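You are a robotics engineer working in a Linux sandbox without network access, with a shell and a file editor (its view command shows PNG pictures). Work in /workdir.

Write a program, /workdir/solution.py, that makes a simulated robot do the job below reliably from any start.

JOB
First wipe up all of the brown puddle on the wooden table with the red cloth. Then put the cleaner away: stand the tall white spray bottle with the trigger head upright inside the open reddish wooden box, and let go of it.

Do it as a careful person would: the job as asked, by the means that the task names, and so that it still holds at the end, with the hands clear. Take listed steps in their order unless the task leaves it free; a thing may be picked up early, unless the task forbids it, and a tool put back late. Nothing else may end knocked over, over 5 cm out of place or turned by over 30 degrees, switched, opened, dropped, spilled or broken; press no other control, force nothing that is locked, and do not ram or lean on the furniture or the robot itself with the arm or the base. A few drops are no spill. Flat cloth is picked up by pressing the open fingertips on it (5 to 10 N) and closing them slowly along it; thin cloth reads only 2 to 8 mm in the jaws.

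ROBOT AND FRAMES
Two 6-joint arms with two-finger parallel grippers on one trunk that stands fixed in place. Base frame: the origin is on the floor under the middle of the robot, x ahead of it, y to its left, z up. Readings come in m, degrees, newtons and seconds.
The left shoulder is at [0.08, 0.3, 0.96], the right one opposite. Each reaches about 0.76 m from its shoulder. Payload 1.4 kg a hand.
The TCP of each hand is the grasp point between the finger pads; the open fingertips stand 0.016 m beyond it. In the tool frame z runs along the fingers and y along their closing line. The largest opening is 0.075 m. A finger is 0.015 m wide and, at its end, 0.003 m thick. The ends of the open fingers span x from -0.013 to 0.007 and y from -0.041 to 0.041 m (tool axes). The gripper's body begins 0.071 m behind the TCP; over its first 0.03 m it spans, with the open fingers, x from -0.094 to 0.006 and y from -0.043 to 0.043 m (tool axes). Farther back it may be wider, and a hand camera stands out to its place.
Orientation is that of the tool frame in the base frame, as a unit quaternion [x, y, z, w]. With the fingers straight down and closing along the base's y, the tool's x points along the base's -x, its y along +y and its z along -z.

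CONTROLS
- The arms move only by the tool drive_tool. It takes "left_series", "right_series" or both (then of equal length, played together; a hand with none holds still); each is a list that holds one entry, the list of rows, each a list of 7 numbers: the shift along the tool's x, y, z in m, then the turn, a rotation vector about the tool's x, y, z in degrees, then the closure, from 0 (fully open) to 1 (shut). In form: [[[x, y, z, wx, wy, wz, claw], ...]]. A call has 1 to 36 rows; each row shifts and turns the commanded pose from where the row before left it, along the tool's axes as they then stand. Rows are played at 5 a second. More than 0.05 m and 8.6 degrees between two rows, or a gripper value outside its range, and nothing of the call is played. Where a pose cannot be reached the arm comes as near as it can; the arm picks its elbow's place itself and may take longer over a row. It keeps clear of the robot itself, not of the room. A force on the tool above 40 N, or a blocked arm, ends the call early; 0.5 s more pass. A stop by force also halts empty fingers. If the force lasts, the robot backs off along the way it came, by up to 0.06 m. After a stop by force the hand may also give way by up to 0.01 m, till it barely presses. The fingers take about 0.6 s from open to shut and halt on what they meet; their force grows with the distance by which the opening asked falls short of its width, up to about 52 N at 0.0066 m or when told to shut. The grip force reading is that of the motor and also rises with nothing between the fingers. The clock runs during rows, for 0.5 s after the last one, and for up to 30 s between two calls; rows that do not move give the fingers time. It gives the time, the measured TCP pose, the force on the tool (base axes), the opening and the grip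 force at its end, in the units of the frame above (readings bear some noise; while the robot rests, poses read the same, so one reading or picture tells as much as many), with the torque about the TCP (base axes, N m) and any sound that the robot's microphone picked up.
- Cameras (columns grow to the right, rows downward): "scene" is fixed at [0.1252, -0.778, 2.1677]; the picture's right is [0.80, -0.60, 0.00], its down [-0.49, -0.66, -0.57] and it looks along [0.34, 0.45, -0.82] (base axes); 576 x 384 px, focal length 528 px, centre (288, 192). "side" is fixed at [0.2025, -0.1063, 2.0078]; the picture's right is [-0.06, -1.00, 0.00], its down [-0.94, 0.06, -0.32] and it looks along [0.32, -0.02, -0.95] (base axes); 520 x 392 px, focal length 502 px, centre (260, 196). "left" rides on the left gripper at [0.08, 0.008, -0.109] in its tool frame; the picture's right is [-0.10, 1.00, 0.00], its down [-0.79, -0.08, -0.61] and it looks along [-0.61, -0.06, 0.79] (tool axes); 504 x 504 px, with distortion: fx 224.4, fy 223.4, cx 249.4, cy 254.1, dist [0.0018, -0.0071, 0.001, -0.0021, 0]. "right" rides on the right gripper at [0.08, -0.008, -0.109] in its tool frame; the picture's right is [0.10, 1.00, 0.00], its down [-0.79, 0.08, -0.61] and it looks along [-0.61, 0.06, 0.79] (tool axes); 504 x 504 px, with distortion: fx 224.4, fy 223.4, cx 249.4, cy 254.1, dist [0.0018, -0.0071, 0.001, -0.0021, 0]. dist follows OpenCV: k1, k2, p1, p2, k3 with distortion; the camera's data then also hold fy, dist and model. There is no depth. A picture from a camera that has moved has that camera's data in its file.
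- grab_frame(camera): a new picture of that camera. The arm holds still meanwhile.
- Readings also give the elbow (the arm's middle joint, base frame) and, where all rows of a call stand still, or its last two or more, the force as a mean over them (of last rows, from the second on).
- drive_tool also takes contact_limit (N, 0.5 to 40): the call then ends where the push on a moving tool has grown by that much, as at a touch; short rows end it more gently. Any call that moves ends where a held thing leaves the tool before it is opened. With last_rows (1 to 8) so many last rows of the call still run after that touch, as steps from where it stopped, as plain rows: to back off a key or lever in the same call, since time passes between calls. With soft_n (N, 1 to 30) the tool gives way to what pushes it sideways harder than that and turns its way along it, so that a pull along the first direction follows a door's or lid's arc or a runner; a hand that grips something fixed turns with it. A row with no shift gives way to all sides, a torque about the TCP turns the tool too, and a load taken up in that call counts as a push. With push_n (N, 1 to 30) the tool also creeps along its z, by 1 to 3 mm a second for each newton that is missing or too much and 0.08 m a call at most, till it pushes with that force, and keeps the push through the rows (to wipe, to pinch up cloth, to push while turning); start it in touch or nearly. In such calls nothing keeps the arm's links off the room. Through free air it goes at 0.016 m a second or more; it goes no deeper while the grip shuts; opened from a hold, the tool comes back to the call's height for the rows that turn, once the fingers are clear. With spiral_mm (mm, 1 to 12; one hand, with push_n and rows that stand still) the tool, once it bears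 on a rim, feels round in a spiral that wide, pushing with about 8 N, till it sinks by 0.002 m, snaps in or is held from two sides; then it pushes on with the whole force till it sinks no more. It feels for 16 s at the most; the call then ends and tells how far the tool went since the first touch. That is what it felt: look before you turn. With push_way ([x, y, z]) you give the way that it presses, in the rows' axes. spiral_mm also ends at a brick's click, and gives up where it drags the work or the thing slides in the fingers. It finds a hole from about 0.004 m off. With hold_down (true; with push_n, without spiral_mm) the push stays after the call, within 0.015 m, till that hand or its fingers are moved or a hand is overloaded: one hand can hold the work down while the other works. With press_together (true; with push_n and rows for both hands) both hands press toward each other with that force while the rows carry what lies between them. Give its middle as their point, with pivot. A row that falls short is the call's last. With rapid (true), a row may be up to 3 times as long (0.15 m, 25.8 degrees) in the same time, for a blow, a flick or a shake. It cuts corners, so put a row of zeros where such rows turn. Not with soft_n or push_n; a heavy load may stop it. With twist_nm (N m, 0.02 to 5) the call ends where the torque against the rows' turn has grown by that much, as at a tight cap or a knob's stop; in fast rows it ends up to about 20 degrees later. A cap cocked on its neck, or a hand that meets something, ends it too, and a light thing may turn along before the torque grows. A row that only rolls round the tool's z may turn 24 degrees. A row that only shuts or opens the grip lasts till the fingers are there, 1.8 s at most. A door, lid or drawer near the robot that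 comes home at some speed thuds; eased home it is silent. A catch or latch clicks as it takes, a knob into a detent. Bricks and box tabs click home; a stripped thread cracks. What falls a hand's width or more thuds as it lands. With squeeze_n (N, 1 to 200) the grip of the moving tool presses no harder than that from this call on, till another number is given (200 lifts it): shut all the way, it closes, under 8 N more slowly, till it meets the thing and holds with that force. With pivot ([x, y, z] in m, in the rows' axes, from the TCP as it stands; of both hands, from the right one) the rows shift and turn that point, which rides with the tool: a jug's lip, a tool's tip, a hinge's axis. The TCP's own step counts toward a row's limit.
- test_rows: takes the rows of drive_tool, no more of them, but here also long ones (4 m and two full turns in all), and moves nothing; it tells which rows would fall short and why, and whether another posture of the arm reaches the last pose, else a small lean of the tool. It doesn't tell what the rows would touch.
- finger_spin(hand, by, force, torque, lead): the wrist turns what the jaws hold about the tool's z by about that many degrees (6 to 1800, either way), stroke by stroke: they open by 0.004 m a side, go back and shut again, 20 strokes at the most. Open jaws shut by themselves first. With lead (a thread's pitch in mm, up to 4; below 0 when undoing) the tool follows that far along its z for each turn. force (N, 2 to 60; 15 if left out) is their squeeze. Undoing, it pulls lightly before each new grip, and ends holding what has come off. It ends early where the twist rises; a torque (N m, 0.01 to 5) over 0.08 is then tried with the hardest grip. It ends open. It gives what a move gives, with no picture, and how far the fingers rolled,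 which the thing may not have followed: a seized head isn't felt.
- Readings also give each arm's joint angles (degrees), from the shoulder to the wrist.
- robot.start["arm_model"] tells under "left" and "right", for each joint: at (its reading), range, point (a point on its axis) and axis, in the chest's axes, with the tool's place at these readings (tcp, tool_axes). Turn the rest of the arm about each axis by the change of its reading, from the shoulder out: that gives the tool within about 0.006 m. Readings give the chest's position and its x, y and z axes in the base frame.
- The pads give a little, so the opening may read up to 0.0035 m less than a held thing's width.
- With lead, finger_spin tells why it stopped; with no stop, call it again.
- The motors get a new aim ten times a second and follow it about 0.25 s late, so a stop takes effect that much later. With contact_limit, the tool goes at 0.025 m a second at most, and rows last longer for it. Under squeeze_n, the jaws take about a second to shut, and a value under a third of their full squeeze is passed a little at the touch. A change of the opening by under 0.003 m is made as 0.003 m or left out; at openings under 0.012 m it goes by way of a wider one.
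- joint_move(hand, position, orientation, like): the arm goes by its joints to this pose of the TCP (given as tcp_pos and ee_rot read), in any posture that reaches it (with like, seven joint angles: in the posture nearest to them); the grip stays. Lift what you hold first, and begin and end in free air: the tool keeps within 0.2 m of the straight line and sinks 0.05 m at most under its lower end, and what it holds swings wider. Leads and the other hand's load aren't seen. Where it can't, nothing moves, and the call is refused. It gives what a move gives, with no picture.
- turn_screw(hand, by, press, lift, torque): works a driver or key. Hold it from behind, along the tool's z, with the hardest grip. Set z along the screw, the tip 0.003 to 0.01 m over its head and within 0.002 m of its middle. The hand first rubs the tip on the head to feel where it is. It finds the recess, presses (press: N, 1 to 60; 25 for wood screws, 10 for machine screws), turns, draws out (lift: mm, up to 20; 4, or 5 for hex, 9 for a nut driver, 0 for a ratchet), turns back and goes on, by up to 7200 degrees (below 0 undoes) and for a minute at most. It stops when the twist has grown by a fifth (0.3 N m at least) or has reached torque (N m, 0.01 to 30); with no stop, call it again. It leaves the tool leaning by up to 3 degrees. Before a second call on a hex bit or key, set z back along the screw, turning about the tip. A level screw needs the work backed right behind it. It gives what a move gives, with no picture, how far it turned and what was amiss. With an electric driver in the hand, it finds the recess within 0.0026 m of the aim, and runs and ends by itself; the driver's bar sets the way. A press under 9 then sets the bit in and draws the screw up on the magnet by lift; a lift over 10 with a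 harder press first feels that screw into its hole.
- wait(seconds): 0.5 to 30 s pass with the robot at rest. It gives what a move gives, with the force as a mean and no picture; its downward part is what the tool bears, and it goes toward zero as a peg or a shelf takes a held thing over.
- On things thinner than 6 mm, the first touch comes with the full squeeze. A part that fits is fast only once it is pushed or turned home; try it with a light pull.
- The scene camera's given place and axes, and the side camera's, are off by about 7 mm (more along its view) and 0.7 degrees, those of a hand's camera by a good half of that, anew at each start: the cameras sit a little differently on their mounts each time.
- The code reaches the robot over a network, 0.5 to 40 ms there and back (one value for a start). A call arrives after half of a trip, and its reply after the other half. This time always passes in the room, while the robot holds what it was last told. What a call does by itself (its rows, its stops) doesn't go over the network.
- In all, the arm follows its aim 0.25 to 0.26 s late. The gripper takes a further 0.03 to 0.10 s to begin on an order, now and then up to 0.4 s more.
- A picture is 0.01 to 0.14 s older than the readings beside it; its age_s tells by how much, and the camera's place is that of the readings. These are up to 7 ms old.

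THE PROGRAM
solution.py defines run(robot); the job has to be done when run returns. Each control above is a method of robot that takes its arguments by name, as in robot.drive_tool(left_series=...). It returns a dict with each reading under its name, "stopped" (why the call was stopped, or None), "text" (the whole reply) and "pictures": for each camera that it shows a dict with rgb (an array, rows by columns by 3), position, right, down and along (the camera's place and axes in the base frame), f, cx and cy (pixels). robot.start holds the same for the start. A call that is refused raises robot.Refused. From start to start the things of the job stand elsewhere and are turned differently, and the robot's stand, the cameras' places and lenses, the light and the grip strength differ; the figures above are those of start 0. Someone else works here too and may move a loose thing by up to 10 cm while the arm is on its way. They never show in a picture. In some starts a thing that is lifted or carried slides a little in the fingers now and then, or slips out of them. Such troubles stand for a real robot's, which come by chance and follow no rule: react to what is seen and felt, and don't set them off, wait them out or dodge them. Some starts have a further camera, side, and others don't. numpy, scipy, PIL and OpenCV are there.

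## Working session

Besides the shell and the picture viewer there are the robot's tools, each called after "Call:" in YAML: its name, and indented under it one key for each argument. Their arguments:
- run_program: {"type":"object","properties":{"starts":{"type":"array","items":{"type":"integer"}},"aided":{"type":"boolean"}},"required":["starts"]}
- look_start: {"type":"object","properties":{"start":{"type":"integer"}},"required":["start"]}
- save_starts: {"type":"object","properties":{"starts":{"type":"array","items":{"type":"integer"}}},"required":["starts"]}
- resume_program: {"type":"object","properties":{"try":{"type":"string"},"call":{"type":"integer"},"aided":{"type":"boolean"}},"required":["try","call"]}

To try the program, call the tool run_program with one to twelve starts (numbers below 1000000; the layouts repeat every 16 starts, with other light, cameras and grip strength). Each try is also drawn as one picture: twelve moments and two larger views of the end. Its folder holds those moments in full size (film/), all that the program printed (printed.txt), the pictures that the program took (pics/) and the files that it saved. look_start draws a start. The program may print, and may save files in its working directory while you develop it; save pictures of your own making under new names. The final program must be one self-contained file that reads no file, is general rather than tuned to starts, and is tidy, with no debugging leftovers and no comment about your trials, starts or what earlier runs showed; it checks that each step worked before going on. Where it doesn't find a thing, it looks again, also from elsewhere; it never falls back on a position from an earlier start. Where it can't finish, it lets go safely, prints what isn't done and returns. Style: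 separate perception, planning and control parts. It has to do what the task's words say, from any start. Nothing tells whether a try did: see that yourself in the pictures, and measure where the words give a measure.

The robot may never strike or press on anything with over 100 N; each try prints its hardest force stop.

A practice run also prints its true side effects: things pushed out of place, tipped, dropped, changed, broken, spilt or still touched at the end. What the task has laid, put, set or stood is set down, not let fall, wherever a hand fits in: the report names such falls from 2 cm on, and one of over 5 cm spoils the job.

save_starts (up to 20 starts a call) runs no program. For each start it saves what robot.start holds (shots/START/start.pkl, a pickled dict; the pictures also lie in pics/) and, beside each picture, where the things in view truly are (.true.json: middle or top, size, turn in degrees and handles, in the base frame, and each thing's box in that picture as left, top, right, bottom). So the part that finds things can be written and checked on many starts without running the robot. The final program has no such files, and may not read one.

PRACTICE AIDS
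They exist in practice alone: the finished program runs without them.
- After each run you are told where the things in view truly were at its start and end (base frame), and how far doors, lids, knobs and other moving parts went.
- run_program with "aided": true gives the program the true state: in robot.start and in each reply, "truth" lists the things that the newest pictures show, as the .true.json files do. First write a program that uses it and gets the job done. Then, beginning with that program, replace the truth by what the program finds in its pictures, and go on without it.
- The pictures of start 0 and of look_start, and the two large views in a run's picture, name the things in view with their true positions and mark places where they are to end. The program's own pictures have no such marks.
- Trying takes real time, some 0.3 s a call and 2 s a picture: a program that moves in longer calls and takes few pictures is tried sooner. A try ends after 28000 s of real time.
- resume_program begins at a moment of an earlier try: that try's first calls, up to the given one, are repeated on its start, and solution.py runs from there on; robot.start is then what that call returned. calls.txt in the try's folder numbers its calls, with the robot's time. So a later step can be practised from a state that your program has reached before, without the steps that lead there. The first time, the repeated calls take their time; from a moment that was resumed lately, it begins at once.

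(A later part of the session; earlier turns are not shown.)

Call:
run_program:
  starts: [0,1,2,3,5,6,8,9,11,12,13,14]
  aided: true

```text
start 0: the program ran to its end; ended at 22 s after 23 calls; force stops 0; side effects: none; picture: runs/014_start0/film.png
truly, at the start (base frame, m): solvent cloth middle [0.683, 0.008, 0.881], its own corners [[0.573, 0.079, 0.881], [0.574, -0.06, 0.881], [0.79, -0.058, 0.881], [0.789, 0.08, 0.881]], 100% lying open; spray bottle middle [0.527, -0.082, 1.015], turned -26.0 degrees; cherry box middle [0.596, -0.454, 0.915], turned -89.0 degrees; spray bottle trigger middle [0.494, -0.066, 1.105], turned to -0.0 degrees (shut 0.0, open 20.0)
truly, at the end (base frame, m): solvent cloth middle [0.683, 0.008, 0.881], its own corners [[0.573, 0.079, 0.881], [0.574, -0.06, 0.881], [0.79, -0.058, 0.881], [0.789, 0.08, 0.881]], 100% lying open; spray bottle middle [0.527, -0.082, 1.015], turned -26.0 degrees; cherry box middle [0.596, -0.454, 0.915], turned -89.0 degrees; spray bottle trigger middle [0.494, -0.066, 1.105], turned to -0.0 degrees (shut 0.0, open 20.0); inflator hose middle [0.879, 0.019, 0.885]
truly, parts that move: spray bottle trigger turns from 0 (shut) to 20 (open) degrees: -0 at the start, -0 to -0 on the way, -0 at the end; inflator pressure dial turns from 0 (shut) to 180 (open) degrees: 0 at the start, 0 to 0 on the way, 0 at the end

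start 1: the program ran to its end; ended at 21 s after 23 calls; force stops 0; side effects: none; picture: runs/014_start1/film.png
truly, at the start (base frame, m): solvent cloth middle [0.683, 0.258, 0.881], its own corners [[0.573, 0.329, 0.881], [0.574, 0.19, 0.881], [0.79, 0.192, 0.881], [0.789, 0.33, 0.881]], 100% lying open; spray bottle middle [0.668, 0.03, 1.015], turned 25.0 degrees; cherry box middle [0.752, -0.25, 0.915], turned 168.0 degrees; spray bottle trigger middle [0.635, 0.014, 1.105], turned to -0.0 degrees (shut 0.0, open 20.0)
truly, at the end (base frame, m): solvent cloth middle [0.683, 0.258, 0.881], its own corners [[0.573, 0.329, 0.881], [0.574, 0.19, 0.881], [0.79, 0.192, 0.881], [0.789, 0.33, 0.881]], 100% lying open; spray bottle middle [0.668, 0.03, 1.015], turned 25.0 degrees; cherry box middle [0.752, -0.25, 0.915], turned 168.0 degrees; spray bottle trigger middle [0.635, 0.014, 1.105], turned to -0.0 degrees (shut 0.0, open 20.0); inflator hose middle [0.879, 0.269, 0.885]
truly, parts that move: spray bottle trigger turns from 0 (shut) to 20 (open) degrees: -0 at the start, -0 to -0 on the way, -0 at the end; inflator pressure dial turns from 0 (shut) to 180 (open) degrees: 0 at the start, 0 to 0 on the way, 0 at the end

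start 2: the program ran to its end; ended at 22 s after 23 calls; force stops 0; side effects: none; picture: runs/014_start2/film.png
truly, at the start (base frame, m): solvent cloth middle [0.683, 0.008, 0.881], its own corners [[0.573, 0.079, 0.881], [0.574, -0.06, 0.881], [0.79, -0.058, 0.881], [0.789, 0.08, 0.881]], 100% lying open; spray bottle middle [0.559, -0.228, 1.015], turned 114.0 degrees; cherry box middle [0.712, -0.525, 0.915], turned 40.0 degrees; spray bottle trigger middle [0.574, -0.262, 1.105], turned to -0.0 degrees (shut 0.0, open 20.0)
truly, at the end (base frame, m): solvent cloth middle [0.683, 0.008, 0.881], its own corners [[0.573, 0.079, 0.881], [0.574, -0.06, 0.881], [0.79, -0.058, 0.881], [0.789, 0.08, 0.881]], 100% lying open; spray bottle middle [0.559, -0.228, 1.015], turned 114.0 degrees; cherry box middle [0.712, -0.525, 0.915], turned 40.0 degrees; spray bottle trigger middle [0.574, -0.262, 1.105], turned to -0.0 degrees (shut 0.0, open 20.0)
truly, parts that move: spray bottle trigger turns from 0 (shut) to 20 (open) degrees: -0 at the start, -0 to -0 on the way, -0 at the end; inflator pressure dial turns from 0 (shut) to 180 (open) degrees: 0 at the start, 0 to 0 on the way, 0 at the end

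start 3: the program ran to its end; ended at 21 s after 23 calls; force stops 0; side effects: none; picture: runs/014_start3/film.png
truly, at the start (base frame, m): solvent cloth middle [0.683, 0.258, 0.881], its own corners [[0.573, 0.329, 0.881], [0.574, 0.19, 0.881], [0.79, 0.192, 0.881], [0.789, 0.33, 0.881]], 100% lying open; spray bottle middle [0.622, 0.054, 1.015], turned 44.0 degrees; cherry box middle [0.751, -0.255, 0.915], turned 172.0 degrees; spray bottle trigger middle [0.596, 0.029, 1.105], turned to -0.0 degrees (shut 0.0, open 20.0)
truly, at the end (base frame, m): solvent cloth middle [0.683, 0.258, 0.881], its own corners [[0.573, 0.329, 0.881], [0.574, 0.19, 0.881], [0.79, 0.192, 0.881], [0.789, 0.33, 0.881]], 100% lying open; spray bottle middle [0.622, 0.054, 1.015], turned 44.0 degrees; cherry box middle [0.751, -0.255, 0.915], turned 172.0 degrees; spray bottle trigger middle [0.596, 0.029, 1.105], turned to -0.0 degrees (shut 0.0, open 20.0); inflator hose middle [0.879, 0.269, 0.885]
truly, parts that move: spray bottle trigger turns from 0 (shut) to 20 (open) degrees: -0 at the start, -0 to -0 on the way, -0 at the end; inflator pressure dial turns from 0 (shut) to 180 (open) degrees: 0 at the start, 0 to 0 on the way, 0 at the end

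start 5: the program ran to its end; ended at 22 s after 23 calls; force stops 0; side effects: none; picture: runs/014_start5/film.png
truly, at the start (base frame, m): solvent cloth middle [0.683, 0.058, 0.881], its own corners [[0.573, 0.129, 0.881], [0.574, -0.01, 0.881], [0.79, -0.008, 0.881], [0.789, 0.13, 0.881]], 100% lying open; spray bottle middle [0.558, -0.113, 1.015], turned -43.0 degrees; cherry box middle [0.717, -0.392, 0.915], turned -103.0 degrees; spray bottle trigger middle [0.532, -0.088, 1.105], turned to -0.0 degrees (shut 0.0, open 20.0)
truly, at the end (base frame, m): solvent cloth middle [0.683, 0.058, 0.881], its own corners [[0.573, 0.129, 0.881], [0.574, -0.01, 0.881], [0.79, -0.008, 0.881], [0.789, 0.13, 0.881]], 100% lying open; spray bottle middle [0.558, -0.113, 1.015], turned -43.0 degrees; cherry box middle [0.717, -0.392, 0.915], turned -103.0 degrees; spray bottle trigger middle [0.532, -0.088, 1.105], turned to -0.0 degrees (shut 0.0, open 20.0); inflator hose middle [0.879, 0.069, 0.885]
truly, parts that move: spray bottle trigger turns from 0 (shut) to 20 (open) degrees: -0 at the start, -0 to -0 on the way, -0 at the end; inflator pressure dial turns from 0 (shut) to 180 (open) degrees: 0 at the start, 0 to 0 on the way, 0 at the end

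start 6: the program ran to its end; ended at 22 s after 23 calls; force stops 0; side effects: none; picture: runs/014_start6/film.png
truly, at the start (base frame, m): solvent cloth middle [0.683, 0.058, 0.881], its own corners [[0.573, 0.129, 0.881], [0.574, -0.01, 0.881], [0.79, -0.008, 0.881], [0.789, 0.13, 0.881]], 100% lying open; spray bottle middle [0.698, -0.168, 1.015], turned 21.0 degrees; cherry box middle [0.622, -0.399, 0.915], turned -27.0 degrees; spray bottle trigger middle [0.663, -0.181, 1.105], turned to -0.0 degrees (shut 0.0, open 20.0)
truly, at the end (base frame, m): solvent cloth middle [0.683, 0.058, 0.881], its own corners [[0.573, 0.129, 0.881], [0.574, -0.01, 0.881], [0.79, -0.008, 0.881], [0.789, 0.13, 0.881]], 100% lying open; spray bottle middle [0.698, -0.168, 1.015], turned 21.0 degrees; cherry box middle [0.622, -0.399, 0.915], turned -27.0 degrees; spray bottle trigger middle [0.663, -0.181, 1.105], turned to -0.0 degrees (shut 0.0, open 20.0); inflator hose middle [0.879, 0.069, 0.885]
truly, parts that move: spray bottle trigger turns from 0 (shut) to 20 (open) degrees: -0 at the start, -0 to -0 on the way, -0 at the end; inflator pressure dial turns from 0 (shut) to 180 (open) degrees: 0 at the start, 0 to 0 on the way, 0 at the end

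start 8: the program ran to its end; ended at 22 s after 23 calls; force stops 0; side effects: none; picture: runs/014_start8/film.png
truly, at the start (base frame, m): solvent cloth middle [0.683, 0.058, 0.881], its own corners [[0.573, 0.129, 0.881], [0.574, -0.01, 0.881], [0.79, -0.008, 0.881], [0.789, 0.13, 0.881]], 100% lying open; spray bottle middle [0.757, -0.224, 1.015], turned 136.0 degrees; cherry box middle [0.747, -0.459, 0.915], turned 127.0 degrees; spray bottle trigger middle [0.783, -0.249, 1.105], turned to -0.0 degrees (shut 0.0, open 20.0)
truly, at the end (base frame, m): solvent cloth middle [0.683, 0.058, 0.881], its own corners [[0.573, 0.129, 0.881], [0.574, -0.01, 0.881], [0.79, -0.008, 0.881], [0.789, 0.13, 0.881]], 100% lying open; spray bottle middle [0.757, -0.224, 1.015], turned 136.0 degrees; cherry box middle [0.747, -0.459, 0.915], turned 127.0 degrees; spray bottle trigger middle [0.783, -0.249, 1.105], turned to -0.0 degrees (shut 0.0, open 20.0); inflator hose middle [0.879, 0.069, 0.885]; inflator battery middle [1.02, 0.042, 0.925], turned -180.0 degrees
truly, parts that move: spray bottle trigger turns from 0 (shut) to 20 (open) degrees: -0 at the start, -0 to -0 on the way, -0 at the end; inflator pressure dial turns from 0 (shut) to 180 (open) degrees: 0 at the start, 0 to 0 on the way, 0 at the end

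start 9: the program crashed; ended at 3 s after 6 calls; force stops 0; side effects: none; picture: runs/014_start9/film.png
truly, at the start (base frame, m): solvent cloth middle [0.683, 0.058, 0.881], its own corners [[0.573, 0.129, 0.881], [0.574, -0.01, 0.881], [0.79, -0.008, 0.881], [0.789, 0.13, 0.881]], 100% lying open; spray bottle middle [0.527, -0.159, 1.015], turned -124.0 degrees; cherry box middle [0.669, -0.413, 0.915], turned -4.0 degrees; spray bottle trigger middle [0.548, -0.129, 1.105], turned to -0.0 degrees (shut 0.0, open 20.0)
truly, at the end (base frame, m): solvent cloth middle [0.683, 0.058, 0.881], its own corners [[0.573, 0.129, 0.881], [0.574, -0.01, 0.881], [0.79, -0.008, 0.881], [0.789, 0.13, 0.881]], 100% lying open; spray bottle middle [0.527, -0.159, 1.015], turned -124.0 degrees; cherry box middle [0.669, -0.413, 0.915], turned -4.0 degrees; spray bottle trigger middle [0.548, -0.129, 1.105], turned to -0.0 degrees (shut 0.0, open 20.0)
truly, parts that move: spray bottle trigger turns from 0 (shut) to 20 (open) degrees: -0 at the start, -0 to -0 on the way, -0 at the end
Traceback (most recent call last):
  File "solution.py", line 507, in call
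    self.readings = control(**arguments)
                    ~~~~~~~^^^^^^^^^^^^^
  File "solution.py", line 520, in f
    r=getattr(s.r,name)(**k); s.log.append((name,k,r))
Refused: -0.0013333333333334085 is not a number from 0 to 1

The above exception was the direct cause of the following exception:

Traceback (most recent call last):
  File "solution.py", line 539, in run
    try: run2(robot)
         ~~~~^^^^^^^
  File "solution.py", line 549, in run2
    L.move(Pose(at_height(pud-0.12*heading(az),1.04),az,rad(42),rad(85))); grab('left')
    ~~~~~~^^^^^^^^^^^^^^^^^^^^^^^^^^^^^^^^^^^^^^^^^^^^^^^^^^^^^^^^^^^^^^^
  File "solution.py", line 475, in move
    self.play([(pose, self.opening) for pose in between([self.pose, *poses], pace)])
    ~~~~~~~~~^^^^^^^^^^^^^^^^^^^^^^^^^^^^^^^^^^^^^^^^^^^^^^^^^^^^^^^^^^^^^^^^^^^^^^^
  File "solution.py", line 493, in play
    self.call(self.robot.drive_tool, **{f"{self.side}_series": [rows[first:first + 36]]})
    ~~~~~~~~~^^^^^^^^^^^^^^^^^^^^^^^^^^^^^^^^^^^^^^^^^^^^^^^^^^^^^^^^^^^^^^^^^^^^^^^^^^^^
  File "solution.py", line 509, in call
    raise Setback(f"the robot refused a move ({refusal})") from refusal
<run_path>.Setback: the robot refused a move (-0.0013333333333334085 is not a number from 0 to 1)

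start 11: the program ran to its end; ended at 22 s after 23 calls; force stops 0; side effects: none; picture: runs/014_start11/film.png
truly, at the start (base frame, m): solvent cloth middle [0.683, 0.058, 0.881], its own corners [[0.573, 0.129, 0.881], [0.574, -0.01, 0.881], [0.79, -0.008, 0.881], [0.789, 0.13, 0.881]], 100% lying open; spray bottle middle [0.636, -0.116, 1.015], turned -51.0 degrees; cherry box middle [0.609, -0.44, 0.915], turned 29.0 degrees; spray bottle trigger middle [0.613, -0.088, 1.105], turned to -0.0 degrees (shut 0.0, open 20.0)
truly, at the end (base frame, m): solvent cloth middle [0.683, 0.058, 0.881], its own corners [[0.573, 0.129, 0.881], [0.574, -0.01, 0.881], [0.79, -0.008, 0.881], [0.789, 0.13, 0.881]], 100% lying open; spray bottle middle [0.636, -0.116, 1.015], turned -51.0 degrees; cherry box middle [0.609, -0.44, 0.915], turned 29.0 degrees; spray bottle trigger middle [0.613, -0.088, 1.105], turned to -0.0 degrees (shut 0.0, open 20.0); inflator hose middle [0.879, 0.069, 0.885]
truly, parts that move: spray bottle trigger turns from 0 (shut) to 20 (open) degrees: -0 at the start, -0 to -0 on the way, -0 at the end; inflator pressure dial turns from 0 (shut) to 180 (open) degrees: 0 at the start, 0 to 0 on the way, 0 at the end

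start 12: the program ran to its end; ended at 22 s after 23 calls; force stops 0; side effects: none; picture: runs/014_start12/film.png
truly, at the start (base frame, m): solvent cloth middle [0.683, 0.058, 0.881], its own corners [[0.573, 0.129, 0.881], [0.574, -0.01, 0.881], [0.79, -0.008, 0.881], [0.789, 0.13, 0.881]], 100% lying open; spray bottle middle [0.648, -0.187, 1.015], turned 48.0 degrees; cherry box middle [0.689, -0.443, 0.915], turned 28.0 degrees; spray bottle trigger middle [0.624, -0.214, 1.105], turned to -0.0 degrees (shut 0.0, open 20.0)
truly, at the end (base frame, m): solvent cloth middle [0.683, 0.058, 0.881], its own corners [[0.573, 0.129, 0.881], [0.574, -0.01, 0.881], [0.79, -0.008, 0.881], [0.789, 0.13, 0.881]], 100% lying open; spray bottle middle [0.648, -0.187, 1.015], turned 48.0 degrees; cherry box middle [0.689, -0.443, 0.915], turned 28.0 degrees; spray bottle trigger middle [0.624, -0.214, 1.105], turned to -0.0 degrees (shut 0.0, open 20.0); inflator hose middle [0.879, 0.069, 0.885]
truly, parts that move: spray bottle trigger turns from 0 (shut) to 20 (open) degrees: -0 at the start, -0 to -0 on the way, -0 at the end; inflator pressure dial turns from 0 (shut) to 180 (open) degrees: 0 at the start, 0 to 0 on the way, 0 at the end

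start 13: the program ran to its end; ended at 22 s after 23 calls; force stops 0; side effects: none; picture: runs/014_start13/film.png
truly, at the start (base frame, m): solvent cloth middle [0.683, 0.058, 0.881], its own corners [[0.573, 0.129, 0.881], [0.574, -0.01, 0.881], [0.79, -0.008, 0.881], [0.789, 0.13, 0.881]], 100% lying open; spray bottle middle [0.721, -0.207, 1.015], turned 172.0 degrees; cherry box middle [0.738, -0.47, 0.915], turned 4.0 degrees; spray bottle trigger middle [0.758, -0.212, 1.105], turned to -0.0 degrees (shut 0.0, open 20.0)
truly, at the end (base frame, m): solvent cloth middle [0.683, 0.058, 0.881], its own corners [[0.573, 0.129, 0.881], [0.574, -0.01, 0.881], [0.79, -0.008, 0.881], [0.789, 0.13, 0.881]], 100% lying open; spray bottle middle [0.721, -0.207, 1.015], turned 172.0 degrees; cherry box middle [0.738, -0.47, 0.915], turned 4.0 degrees; spray bottle trigger middle [0.758, -0.212, 1.105], turned to -0.0 degrees (shut 0.0, open 20.0); inflator hose middle [0.879, 0.069, 0.885]
truly, parts that move: spray bottle trigger turns from 0 (shut) to 20 (open) degrees: -0 at the start, -0 to -0 on the way, -0 at the end; inflator pressure dial turns from 0 (shut) to 180 (open) degrees: 0 at the start, 0 to 0 on the way, 0 at the end

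start 14: the program ran to its end; ended at 22 s after 23 calls; force stops 0; side effects: none; picture: runs/014_start14/film.png
truly, at the start (base frame, m): solvent cloth middle [0.683, 0.058, 0.881], its own corners [[0.573, 0.129, 0.881], [0.574, -0.01, 0.881], [0.79, -0.008, 0.881], [0.789, 0.13, 0.881]], 100% lying open; spray bottle middle [0.574, -0.104, 1.015], turned -17.0 degrees; cherry box middle [0.557, -0.463, 0.915], turned 4.0 degrees; spray bottle trigger middle [0.539, -0.093, 1.105], turned to -0.0 degrees (shut 0.0, open 20.0)
truly, at the end (base frame, m): solvent cloth middle [0.683, 0.058, 0.881], its own corners [[0.573, 0.129, 0.881], [0.574, -0.01, 0.881], [0.79, -0.008, 0.881], [0.789, 0.13, 0.881]], 100% lying open; spray bottle middle [0.574, -0.104, 1.015], turned -17.0 degrees; cherry box middle [0.557, -0.463, 0.915], turned 4.0 degrees; spray bottle trigger middle [0.539, -0.093, 1.105], turned to -0.0 degrees (shut 0.0, open 20.0); inflator hose middle [0.879, 0.069, 0.885]
truly, parts that move: spray bottle trigger turns from 0 (shut) to 20 (open) degrees: -0 at the start, -0 to -0 on the way, -0 at the end; inflator pressure dial turns from 0 (shut) to 180 (open) degrees: 0 at the start, 0 to 0 on the way, 0 at the end
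```

```bash
cd /workdir && ls . src dev runs | head -120 && cat dev/head.py src/a_geometry.py
```

```text
.:
dev
pics
runs
shots
solution.py
src
start0
v

dev:
cam.py
cues.py
cues2.py
defl.py
e1.py
e10.py
e2.py
e3.py
e4.py
e5.py
e6.py
e7.py
e7base.py
e8.py
e9.py
e9base.py
gr.py
head.py
hist.py
kin.py
kin0.py
lib.py
mod.py
montage.py
reach.py
rec.py
resid.py
sheet.py
stats.py
tfit.py
tneck.py
zoom.py

runs:
002_start0
003_start1
004_start1
005_start1
006_start1
007_start8
008_start10
008_start15
008_start4
008_start7
009_start15
009_start4
009_start7
010_start15
010_start4
010_start7
014_start0
014_start1
014_start11
014_start12
014_start13
014_start14
014_start2
014_start3
014_start5
014_start6
014_start8
014_start9

src:
a_geometry.py
b_perception.py
c_planning.py
d_control.py
import itertools
from collections import namedtuple
from functools import cached_property

import cv2
import numpy as np
from numpy import radians as rad
from scipy.spatial.transform import Rotation

# ----------------------------------------------------------------------------
# Geometry and kinematics
# ----------------------------------------------------------------------------

UP = np.array([0.0, 0.0, 1.0])

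# The TCP's place; the fingers lean by tilt from straight down toward the azimuth and roll about
# themselves (radians); lift is the upward force that the hand exerts there, in newtons.
Pose = namedtuple("Pose", "position azimuth tilt roll lift", defaults=(0.0, 0.0))


def turn(vector):
    """Rotation matrix of a rotation vector in radians."""
    return cv2.Rodrigues(np.asarray(vector, float))[0]


def turn_vector(matrix):
    return Rotation.from_matrix(matrix).as_rotvec()


def heading(angle):
    return np.array([np.cos(angle), np.sin(angle), 0.0])


def bearing(vector):
    return float(np.arctan2(vector[1], vector[0]))


def wrap(angle):
    return (angle + np.pi) % (2 * np.pi) - np.pi


def at_height(point, z):
    return np.array([point[0], point[1], z], float)


def level_distance(a, b):
    return np.linalg.norm((a - b)[..., :2], axis=-1)


def shifted(pose, shift):
    return pose._replace(position=pose.position + shift)


def tool_axes(pose):
    down = np.diag([-1.0, 1.0, -1.0])
    return turn(pose.azimuth * UP) @ turn([0, -pose.tilt, 0]) @ down @ turn(pose.roll * UP)


class Kinematics:
    """One arm's chain, built from the model that the robot reports."""

    STIFFNESS = np.array([80.0, 80.0, 80.0, 10.0, 10.0, 10.0])  # of the joints, in N m / rad
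    LEAST_ELBOW_BEND = rad(29)

    def __init__(self, start, side):
        model = start["arm_model"][side]
        origin = np.array(start["chest position"])
        frame = np.array(start["chest axes"]).T
        self.real = [i for i, axis in enumerate(model["axis"]) if any(axis)]
        axes = np.array(model["axis"])[self.real] @ frame.T
        self.axes = axes / np.linalg.norm(axes, axis=1, keepdims=True)
        self.points = np.array(model["point"])[self.real] @ frame.T + origin
        self.shoulder = self.points[0]
        self.home = rad(np.array(model["at"])[self.real])
        limits = rad(np.array(model["range"])[self.real])
        self.low, self.high = limits[:, 0] + rad(2), limits[:, 1] - rad(2)
        self.low[2] = self.LEAST_ELBOW_BEND
        self.tcp = frame @ model["tcp"] + origin
        self.tool = Rotation.from_matrix(frame @ np.array(model["tool_axes"]).T).as_matrix()

    def chain(self, joints):
        """TCP position, tool axes, and each joint's point and axis."""
        rotation, shift = np.eye(3), np.zeros(3)
        points, axes = [], []
        for point, axis, angle in zip(self.points, self.axes, joints - self.home):
            points.append(rotation @ point + shift)
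            axes.append(rotation @ axis)
            step = turn(axis * angle)
            shift = shift + rotation @ (point - step @ point)
            rotation = rotation @ step
        return rotation @ self.tcp + shift, rotation @ self.tool, np.array(points), np.array(axes)

    def solve(self, pose):
        """Joint angles for a pose, or None where it is out of reach."""
        joints = self.home.copy()
        for _ in range(40):
            tcp, tool, points, axes = self.chain(joints)
            error = np.r_[pose.position - tcp, 0.25 * turn_vector(tool_axes(pose) @ tool.T)]
            if np.linalg.norm(error) < 2e-4:
                return joints
            jacobian = np.vstack([np.cross(axes, tcp - points).T, 0.25 * axes.T])
            step = np.linalg.solve(jacobian.T @ jacobian + 1e-5 * np.eye(6), jacobian.T @ error)
            moved = np.clip(joints + step * min(1.0, 0.5 / np.abs(step).max()), self.low, self.high)
            if np.abs(moved - joints).max() < 1e-4:
                break
            joints = moved
        return None

    def aim_for(self, pose):
        """The angles to which the soft joints must be sent so that the hand exerts its force."""
        joints = self.solve(pose)
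        if joints is None:
            return None
        tcp, _, points, axes = self.chain(joints)
        return joints + np.cross(axes, tcp - points) @ UP * pose.lift / self.STIFFNESS

    def outward(self, point):
        """The azimuth from the shoulder to a point."""
        return bearing(point - self.shoulder)

    def reach(self, height, tilt, swivel=0.0, roll=0.0):
        """How far from the shoulder the TCP gets with the hand swivelled from straight outward."""
        near, far = 0.4, 0.8
        while far - near > 0.002:
            middle = (near + far) / 2
            pose = Pose(at_height(self.shoulder + middle * heading(0), height), swivel, tilt, roll)
            near, far = (near, middle) if self.solve(pose) is None else (middle, far)
        return near - 0.002

    def within(self, distance, point):
        """The point, drawn toward the shoulder till it is no farther from it than this."""
        excess = max(0.0, level_distance(point, self.shoulder) - distance)
        return point - excess * heading(self.outward(point))
```

```bash
cd /workdir && cat src/b_perception.py src/c_planning.py src/d_control.py
```

```text
# ----------------------------------------------------------------------------
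# Perception
# ----------------------------------------------------------------------------

TABLE_HEIGHT = 0.88
WORK_AREA = ((0.44, 0.88), (-0.70, 0.70))  # the part of the table within the arms' reach
CELL = 0.002  # of the maps of the table top

BOX_HALF = np.array([0.10, 0.14])
BOX_HEIGHT = 0.07
BOX_WALL = 0.012
BOTTLE_HALF = np.array([0.052, 0.029])  # along and across the nozzle's direction
COLLAR_HEIGHT = 0.219
LINK_RADIUS = 0.055


def ramp(value, zero, one):
    return np.clip((value - zero) / (one - zero), 0.0, 1.0)


def grid(x_range, y_range, step, z):
    x, y = np.meshgrid(np.arange(*x_range, step), np.arange(*y_range, step), indexing="ij")
    return np.stack([x, y, np.full_like(x, z)], -1)


class View:
    """A picture with its camera, and its colours told apart against the table's wood."""

    def __init__(self, picture):
        self.position = np.array(picture["position"])
        self.axes = np.array([picture["right"], picture["down"], picture["along"]])
        self.focal = np.array([picture["f"], picture.get("fy", picture["f"])])
        self.centre = np.array([picture["cx"], picture["cy"]])
        self.rgb = np.ascontiguousarray(picture["rgb"], np.uint8)
        if "dist" in picture:
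            lens = np.vstack([np.c_[np.diag(self.focal), self.centre], [0, 0, 1]])
            self.rgb = cv2.undistort(self.rgb, lens, np.array(picture["dist"], float))
        red, green, blue = cv2.split(np.log(cv2.GaussianBlur(self.rgb.astype(np.float32), (0, 0), 0.6) + 4))
        self.tones = np.dstack([red - green, green - blue, green])

    def project(self, points):
        local = (points - self.position) @ self.axes.T
        pixels = self.centre + self.focal * local[..., :2] / np.maximum(local[..., 2:], 1e-3)
        return np.clip(pixels, -4000, 4000).astype(np.float32)

    def sample(self, image, points):
        """The image's values where a 2-D array of points appears; 0 outside the picture."""
        return cv2.remap(image, self.project(points), None, cv2.INTER_LINEAR)

    def steepness(self, points):
        """Sine of the angle at which the camera looks down on points."""
        sight = self.position - points
        return sight[..., 2] / np.linalg.norm(sight, axis=-1)

    def onto(self, pixels, origin, normal):
        """Where the rays through pixels meet a plane."""
        rays = np.c_[(pixels - self.centre) / self.focal, np.ones(len(pixels))] @ self.axes
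        return self.position + rays * ((origin - self.position) @ normal / (rays @ normal))[:, None]

    @cached_property
    def colours(self):
        """How well each pixel fits each colour of the job, from 0 to 1."""
        cells = grid(*WORK_AREA, 0.01, TABLE_HEIGHT)
        top = self.sample(self.tones, cells)[self.steepness(cells) > 0.35]
        wooden = top[(top[:, 0] > 0) & (top[:, 0] < 0.4) & (top[:, 1] > 0.22) & (top[:, 2] > 4.2)]
        wood = np.median(wooden, 0) if len(wooden) > 50 else np.float32([0.21, 0.38, 5.0])
        red, yellow, light = cv2.split(self.tones - wood)
        grey = ramp(yellow, -0.2, -0.28) * ramp(red, 0.0, -0.08)
        return {
            "wood": ramp(np.hypot(red, yellow), 0.13, 0.07) * ramp(light, -0.7, -0.45),
            "cloth": ramp(red, 0.3, 0.44) * ramp(yellow, -0.08, -0.16) * ramp(light + red, -0.65, -0.45),
            "puddle": (ramp(0.5 * red + 0.87 * yellow, 0.06, 0.22) * ramp(light, -0.45, -0.3)
                       * ramp(abs(0.87 * red - 0.5 * yellow), 0.11, 0.06)),
            "box": ramp(red, 0.1, 0.2) * ramp(abs(red - 0.7 * yellow - 0.3), 0.24, 0.15),
            "grey": grey,
            "white": grey * ramp(light, -0.45, -0.2) * ramp(yellow, -0.55, -0.45),
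            "teal": ramp(red, -0.3, -0.55) * ramp(abs(yellow + 0.29), 0.2, 0.12),
        }

    def covered_by(self, links):
        """1 where the robot's links, given as pairs of points, may be in the picture."""
        mask = np.zeros(self.rgb.shape[:2], np.float32)
        for link in links:
            depth = ((link - self.position) @ self.axes[2]).min()
            if depth > 0.1:
                ends = self.project(link).astype(int).tolist()
                cv2.line(mask, *ends, 1.0, int(2 * LINK_RADIUS * self.focal[0] / depth))
        return mask


def rings(*levels):
    """Points of level ellipses, each given as (height, half length, half width)."""
    angle = np.linspace(0, 2 * np.pi, 24, endpoint=False)
    return np.vstack([np.c_[a * np.cos(angle), b * np.sin(angle), np.full(24, z)] for z, a, b in levels])


def slab(half_width, *profile):
    """Corners of a part with this (x, z) profile."""
    return np.array([(x, y, z) for x, z in profile for y in (-half_width, half_width)])


class Shape:
    """A rigid thing made of convex parts, each of one paint, that stands on its origin."""

    def __init__(self, *parts):
        self.paints = [paint for paint, _ in parts]
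        self.parts = [points for _, points in parts]

    def draw(self, view, position, rotation):
        """A picture that holds, for each pixel, the paint seen there (0 for none)."""
        image = np.zeros(view.rgb.shape[:2], np.uint8)
        parts = [points @ rotation.T + position for points in self.parts]
        for i in np.argsort([-np.linalg.norm(points.mean(0) - view.position) for points in parts]):
            hull = cv2.convexHull(view.project(parts[i]))
            cv2.fillConvexPoly(image, np.round(hull * 16).astype(np.int32), self.paints[i], shift=4)
        return image

    def probes(self):
        """Points spread through the parts, with their paints."""
        for paint, points in zip(self.paints, self.parts):
            for point in points[::max(1, len(points) // 7)]:
                yield paint, 0.8 * point + 0.2 * points.mean(0)


WHITE, TEAL, LABEL, CHERRY = 1, 2, 3, 4
BOTTLE = Shape(
    (LABEL, rings((0.0, 0.052, 0.029), (0.1, 0.052, 0.029))),
    (WHITE, rings((0.1, 0.052, 0.029), (0.118, 0.052, 0.029), (0.135, 0.045, 0.026), (0.183, 0.014, 0.014))),
    (WHITE, rings((0.183, 0.013, 0.013), (0.21, 0.013, 0.013))),
    (TEAL, rings((0.21, 0.017, 0.017), (0.228, 0.017, 0.017))),
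    (TEAL, rings((0.228, 0.011, 0.011), (0.24, 0.011, 0.011))),
    (WHITE, slab(0.013, (0.045, 0.248), (0.045, 0.27), (-0.02, 0.268), (-0.04, 0.25), (-0.04, 0.232))),
    (TEAL, slab(0.008, (0.046, 0.25), (0.046, 0.268), (0.059, 0.268), (0.059, 0.25))),
    (TEAL, slab(0.005, (0.034, 0.245), (0.041, 0.245), (0.048, 0.225), (0.044, 0.202), (0.04, 0.202))),
)
BOX = Shape((CHERRY, slab(BOX_HALF[1], *[(x, z) for x in (-BOX_HALF[0], BOX_HALF[0]) for z in (0, BOX_HEIGHT)])))


def evidence(view, links):
    """For each paint, a picture of how much each pixel speaks for it or against it.

    Grey pixels may belong to the robot, in front of the thing, and count for little.
    """
    c = view.colours
    white = c["white"] * (1 - view.covered_by(links))
    return {
        WHITE: 1.3 * white - 1 + 0.7 * c["grey"] * (1 - c["teal"]),
        TEAL: 5 * c["teal"] - 1,
        LABEL: 1.2 * np.maximum(white, c["teal"]) - 0.2 - 0.8 * np.maximum(c["wood"], c["box"]),
        CHERRY: 2 * c["box"] - 1 + 0.9 * c["grey"],
    }


Sighting = namedtuple("Sighting", "position yaw match")


def fit(shape, view, links, area, height):
    """Where in an area the upright shape explains the picture best."""
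    maps = evidence(view, links)
    places = grid(*area, 0.012, height).reshape(-1, 3)
    yaws = rad(np.arange(0, 360, 15))
    rough = np.array([sum(view.sample(maps[paint], (places + turn(yaw * UP) @ point)[None])[0]
                          for paint, point in shape.probes()) for yaw in yaws])

    def agreement(pose):
        image = shape.draw(view, at_height(pose, height), turn(pose[2] * UP))
        x, y, w, h = cv2.boundingRect(image)
        window = np.s_[y:y + h, x:x + w]
        return {paint: maps[paint][window][image[window] == paint] for paint in set(shape.paints)}

    def score(pose):
        return sum(float(values.sum()) for values in agreement(pose).values())

    found = []
    for _ in range(3):
        place = places[rough.max(0).argmax()]
        rough[:, np.linalg.norm(places - place, axis=1) < 0.05] = -np.inf
        for pose in sorted((np.r_[place[:2], yaw] for yaw in yaws[::2]), key=score)[-3:]:
            found.append(climb(score, pose, np.array([0.008, 0.008, rad(12)])))
    pose = max(found, key=score)
    match = score(pose) / max(1, sum(values.size for values in agreement(pose).values()))
    return Sighting(at_height(pose, height), wrap(pose[2]), float(match))


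def climb(score, start, steps):
    """Pattern search for the nearest peak of a score."""
    best, value = start, score(start)
    for scale in (1.0, 0.5, 0.25, 0.125):
        improved = True
        while improved:
            improved = False
            for step in np.vstack([np.diag(steps), -np.diag(steps)]) * scale:
                trial = score(best + step)
                if trial > value:
                    best, value, improved = best + step, trial, True
    return best


def find_collar(view, guess, yaw):
    """The middle of the bottle's collar in a close picture, and how well it matches.

    The painted shape is first slid over the picture; its outline is then drawn onto the edges.
    """
    rotation = turn(yaw * UP)
    image = BOTTLE.draw(view, guess - COLLAR_HEIGHT * UP, rotation)
    pixel = view.project(guess)
    half = int(0.07 * view.focal[0] / np.linalg.norm(guess - view.position))
    stencil = cv2.getRectSubPix(image, (2 * half + 1,) * 2, tuple(pixel.round().tolist()))
    teal = cv2.filter2D(view.colours["teal"], -1, np.float32(stencil == TEAL))
    white = cv2.filter2D(view.colours["white"], -1, np.float32(stencil == WHITE))
    rows, columns = np.indices(image.shape)
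    near = np.hypot(columns - pixel[0], rows - pixel[1]) < 2.5 * half
    row, column = np.unravel_index((near * teal * white).argmax(), image.shape)
    match = teal[row, column] / max(1, np.sum(stencil == TEAL))
    collar = view.onto(np.array([[column, row]]), guess, heading(bearing(guess - view.position)))[0]
    return snap_to_edges(view, collar, guess[2], rotation), float(match)


def snap_to_edges(view, collar, height, rotation):
    """Refine the collar's place so that the bottle's outline lies on the picture's edges."""
    picture = cv2.GaussianBlur(np.sqrt(view.rgb.astype(np.float32)), (0, 0), 0.8)
    facing = heading(bearing(collar - view.position))
    expected = np.r_[collar[:2], height, 0.0, 0.0]
    leeway = np.array([0.05, 0.05, 0.012, rad(4), rad(4)])
    state = np.r_[collar, 0.0, 0.0]  # the collar's place and the bottle's lean

    def placed(state, points):
        return state[:3] + points @ turn([*state[3:], 0]).T

    for reach in (14, 12, 10, 8, 6, 5, 4, 3):
        lean = turn([*state[3:], 0])
        image = BOTTLE.draw(view, placed(state, -COLLAR_HEIGHT * UP), lean @ rotation)
        pixels, normals = map(np.vstack, zip(outline(image > 0), outline(image == TEAL)))
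        points = (view.onto(pixels, state[:3], facing) - state[:3]) @ lean
        keep = (points[:, 2] > -0.11) & (points[:, 2] < 0.015) & (pixels.min(1) > reach)
        pixels, normals, points = pixels[keep], normals[keep], points[keep]
        if len(pixels) < 20:
            break
        offsets = np.arange(-reach, reach + 0.1, 0.5)
        across = np.float32(pixels[:, None] + offsets[:, None] * normals[:, None])
        slope = np.abs(np.gradient(cv2.remap(picture, across, None, cv2.INTER_LINEAR), axis=1)).sum(2)
        slope *= np.exp(-0.5 * (offsets / reach) ** 2)
        misses = offsets[slope.argmax(1)]
        weights = ramp(slope.max(1), 0.1, 0.6) / (1 + (misses / (0.4 * reach)) ** 2) / 8
        shifts = [view.project(placed(state + nudge, points)) - view.project(placed(state, points))
                  for nudge in 1e-3 * np.eye(5)]
        jacobian = (np.array(shifts) * normals).sum(2).T / 1e-3
        stiffness = jacobian.T * weights @ jacobian + np.diag(leeway ** -2)
        state += np.linalg.solve(stiffness, jacobian.T * weights @ misses + (expected - state) / leeway ** 2)
    return state[:3]


def outline(mask):
    """Pixels along a mask's border, with the unit normals there."""
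    pixels, normals = [np.empty((0, 2))], [np.empty((0, 2))]
    for contour in cv2.findContours(np.uint8(mask), cv2.RETR_EXTERNAL, cv2.CHAIN_APPROX_NONE)[0]:
        line = contour[:, 0].astype(float)
        along = np.roll(line, -3, 0) - np.roll(line, 3, 0)
        pixels.append(line[::2])
        normals.append((along[:, ::-1] * [1, -1] / (np.linalg.norm(along, axis=1)[:, None] + 1e-6))[::2])
    return np.vstack(pixels), np.vstack(normals)
# ----------------------------------------------------------------------------
# Planning
# ----------------------------------------------------------------------------


def between(poses, pace):
    """Poses for one row each along straight lines through the given ones, without the first."""
    steps = []
    for start, end in zip(poses, poses[1:]):
        a, b = np.hstack(start), np.hstack(end)
        change = np.abs(b - a)
        count = max(np.linalg.norm(change[:3]) / pace, change[3:6].max() / rad(6), change[6] / 1.2, 1)
        steps += [Pose(row[:3], *row[3:]) for row in np.linspace(a, b, int(np.ceil(count)) + 1)[1:]]
    return steps


def closing(start, end, rows):
    """Openings for one row each, with two more rows for the fingers to arrive."""
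    return [*np.linspace(start, end, rows + 1)[1:].tolist(), end, end]
# ----------------------------------------------------------------------------
# Control
# ----------------------------------------------------------------------------

FULL_OPENING = 0.075
BRISK, STEADY, SLOW = 0.03, 0.015, 0.008  # m for each row


class Setback(Exception):
    """A step did not work out."""


class Arm:
    """Moves one hand through poses, and keeps track of the command that the rows build on."""

    def __init__(self, robot, side):
        self.robot, self.side = robot, side
        self.kinematics = Kinematics(robot.start, side)
        self.readings = robot.start
        self.opening = self.width
        self.take_over()

    @property
    def position(self):
        return np.array(self.readings[f"{self.side}_tcp_pos"])

    @property
    def joints(self):
        return rad(np.array(self.readings[f"{self.side}_joint angles"])[self.kinematics.real])

    @property
    def width(self):
        return self.readings[f"{self.side}_grip_width"]

    def links(self):
        """The upper arm and the forearm, each as its two ends."""
        points = self.kinematics.chain(self.joints)[2]
        return [points[1:3], points[2:4]]

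    def take_over(self):
        """Go on from the measured pose, as the robot does after a stop."""
        self.aim = self.joints
        tcp, tool = self.kinematics.chain(self.aim)[:2]
        azimuth = bearing(tool[:, 2] + 0.1 * heading(self.aim[0]))
        pose = Pose(tcp, azimuth, float(np.arccos(-tool[2, 2])))
        self.pose = pose._replace(roll=bearing(tool_axes(pose).T @ tool[:, 0]))

    def jump(self, pose):
        """Go by the joints to a pose in free air; this also sets the command anew."""
        aim = self.kinematics.aim_for(pose)
        if aim is None:
            raise Setback("a pose is out of reach")
        tcp, tool = self.kinematics.chain(aim)[:2]
        like = np.zeros(7)
        like[self.kinematics.real] = np.degrees(aim)
        self.call(self.robot.joint_move, hand=self.side, position=tcp.tolist(),
                  orientation=Rotation.from_matrix(tool).as_quat().tolist(), like=like.tolist())
        self.aim, self.pose = aim, pose

    def move(self, *poses, pace=BRISK):
        """Go in straight lines through poses."""
        self.play([(pose, self.opening) for pose in between([self.pose, *poses], pace)])

    def grip(self, opening, rows=6):
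        """Bring the fingers evenly to an opening and give them time to get there."""
        self.play([(self.pose, width) for width in closing(self.opening, opening, rows)])

    def play(self, steps):
        """Drive through steps, each a pose and an opening of the fingers."""
        aims = [self.kinematics.aim_for(pose) for pose, _ in steps]
        if aims[-1] is None:
            raise Setback("a pose is out of reach")
        rows, last = [], self.aim
        for aim, (_, opening) in zip(aims, steps):
            if aim is not None:
                rows += [row + [1 - opening / FULL_OPENING] for row in self.rows_between(last, aim)]
                last = aim
        self.opening = steps[-1][1]
        for first in range(0, len(rows), 36):
            self.call(self.robot.drive_tool, **{f"{self.side}_series": [rows[first:first + 36]]})
        self.aim, self.pose = last, steps[-1][0]

    def rows_between(self, start, end):
        """Shifts and turns along the tool's axes that lead from one aim to another."""
        for count in itertools.count(1):
            frames = [self.kinematics.chain(aim)[:2] for aim in np.linspace(start, end, count + 1)]
            rows = np.array([np.r_[tool.T @ (next_tcp - tcp), np.degrees(turn_vector(tool.T @ next_tool))]
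                             for (tcp, tool), (next_tcp, next_tool) in zip(frames, frames[1:])])
            if np.linalg.norm(rows[:, :3], axis=1).max() < 0.045 and np.linalg.norm(rows[:, 3:], axis=1).max() < 8:
                return rows.tolist()

    def call(self, control, **arguments):
        try:
            self.readings = control(**arguments)
        except self.robot.Refused as refusal:
            raise Setback(f"the robot refused a move ({refusal})") from refusal
        if self.readings["stopped"]:
            self.take_over()
            raise Setback(self.readings["stopped"])
```

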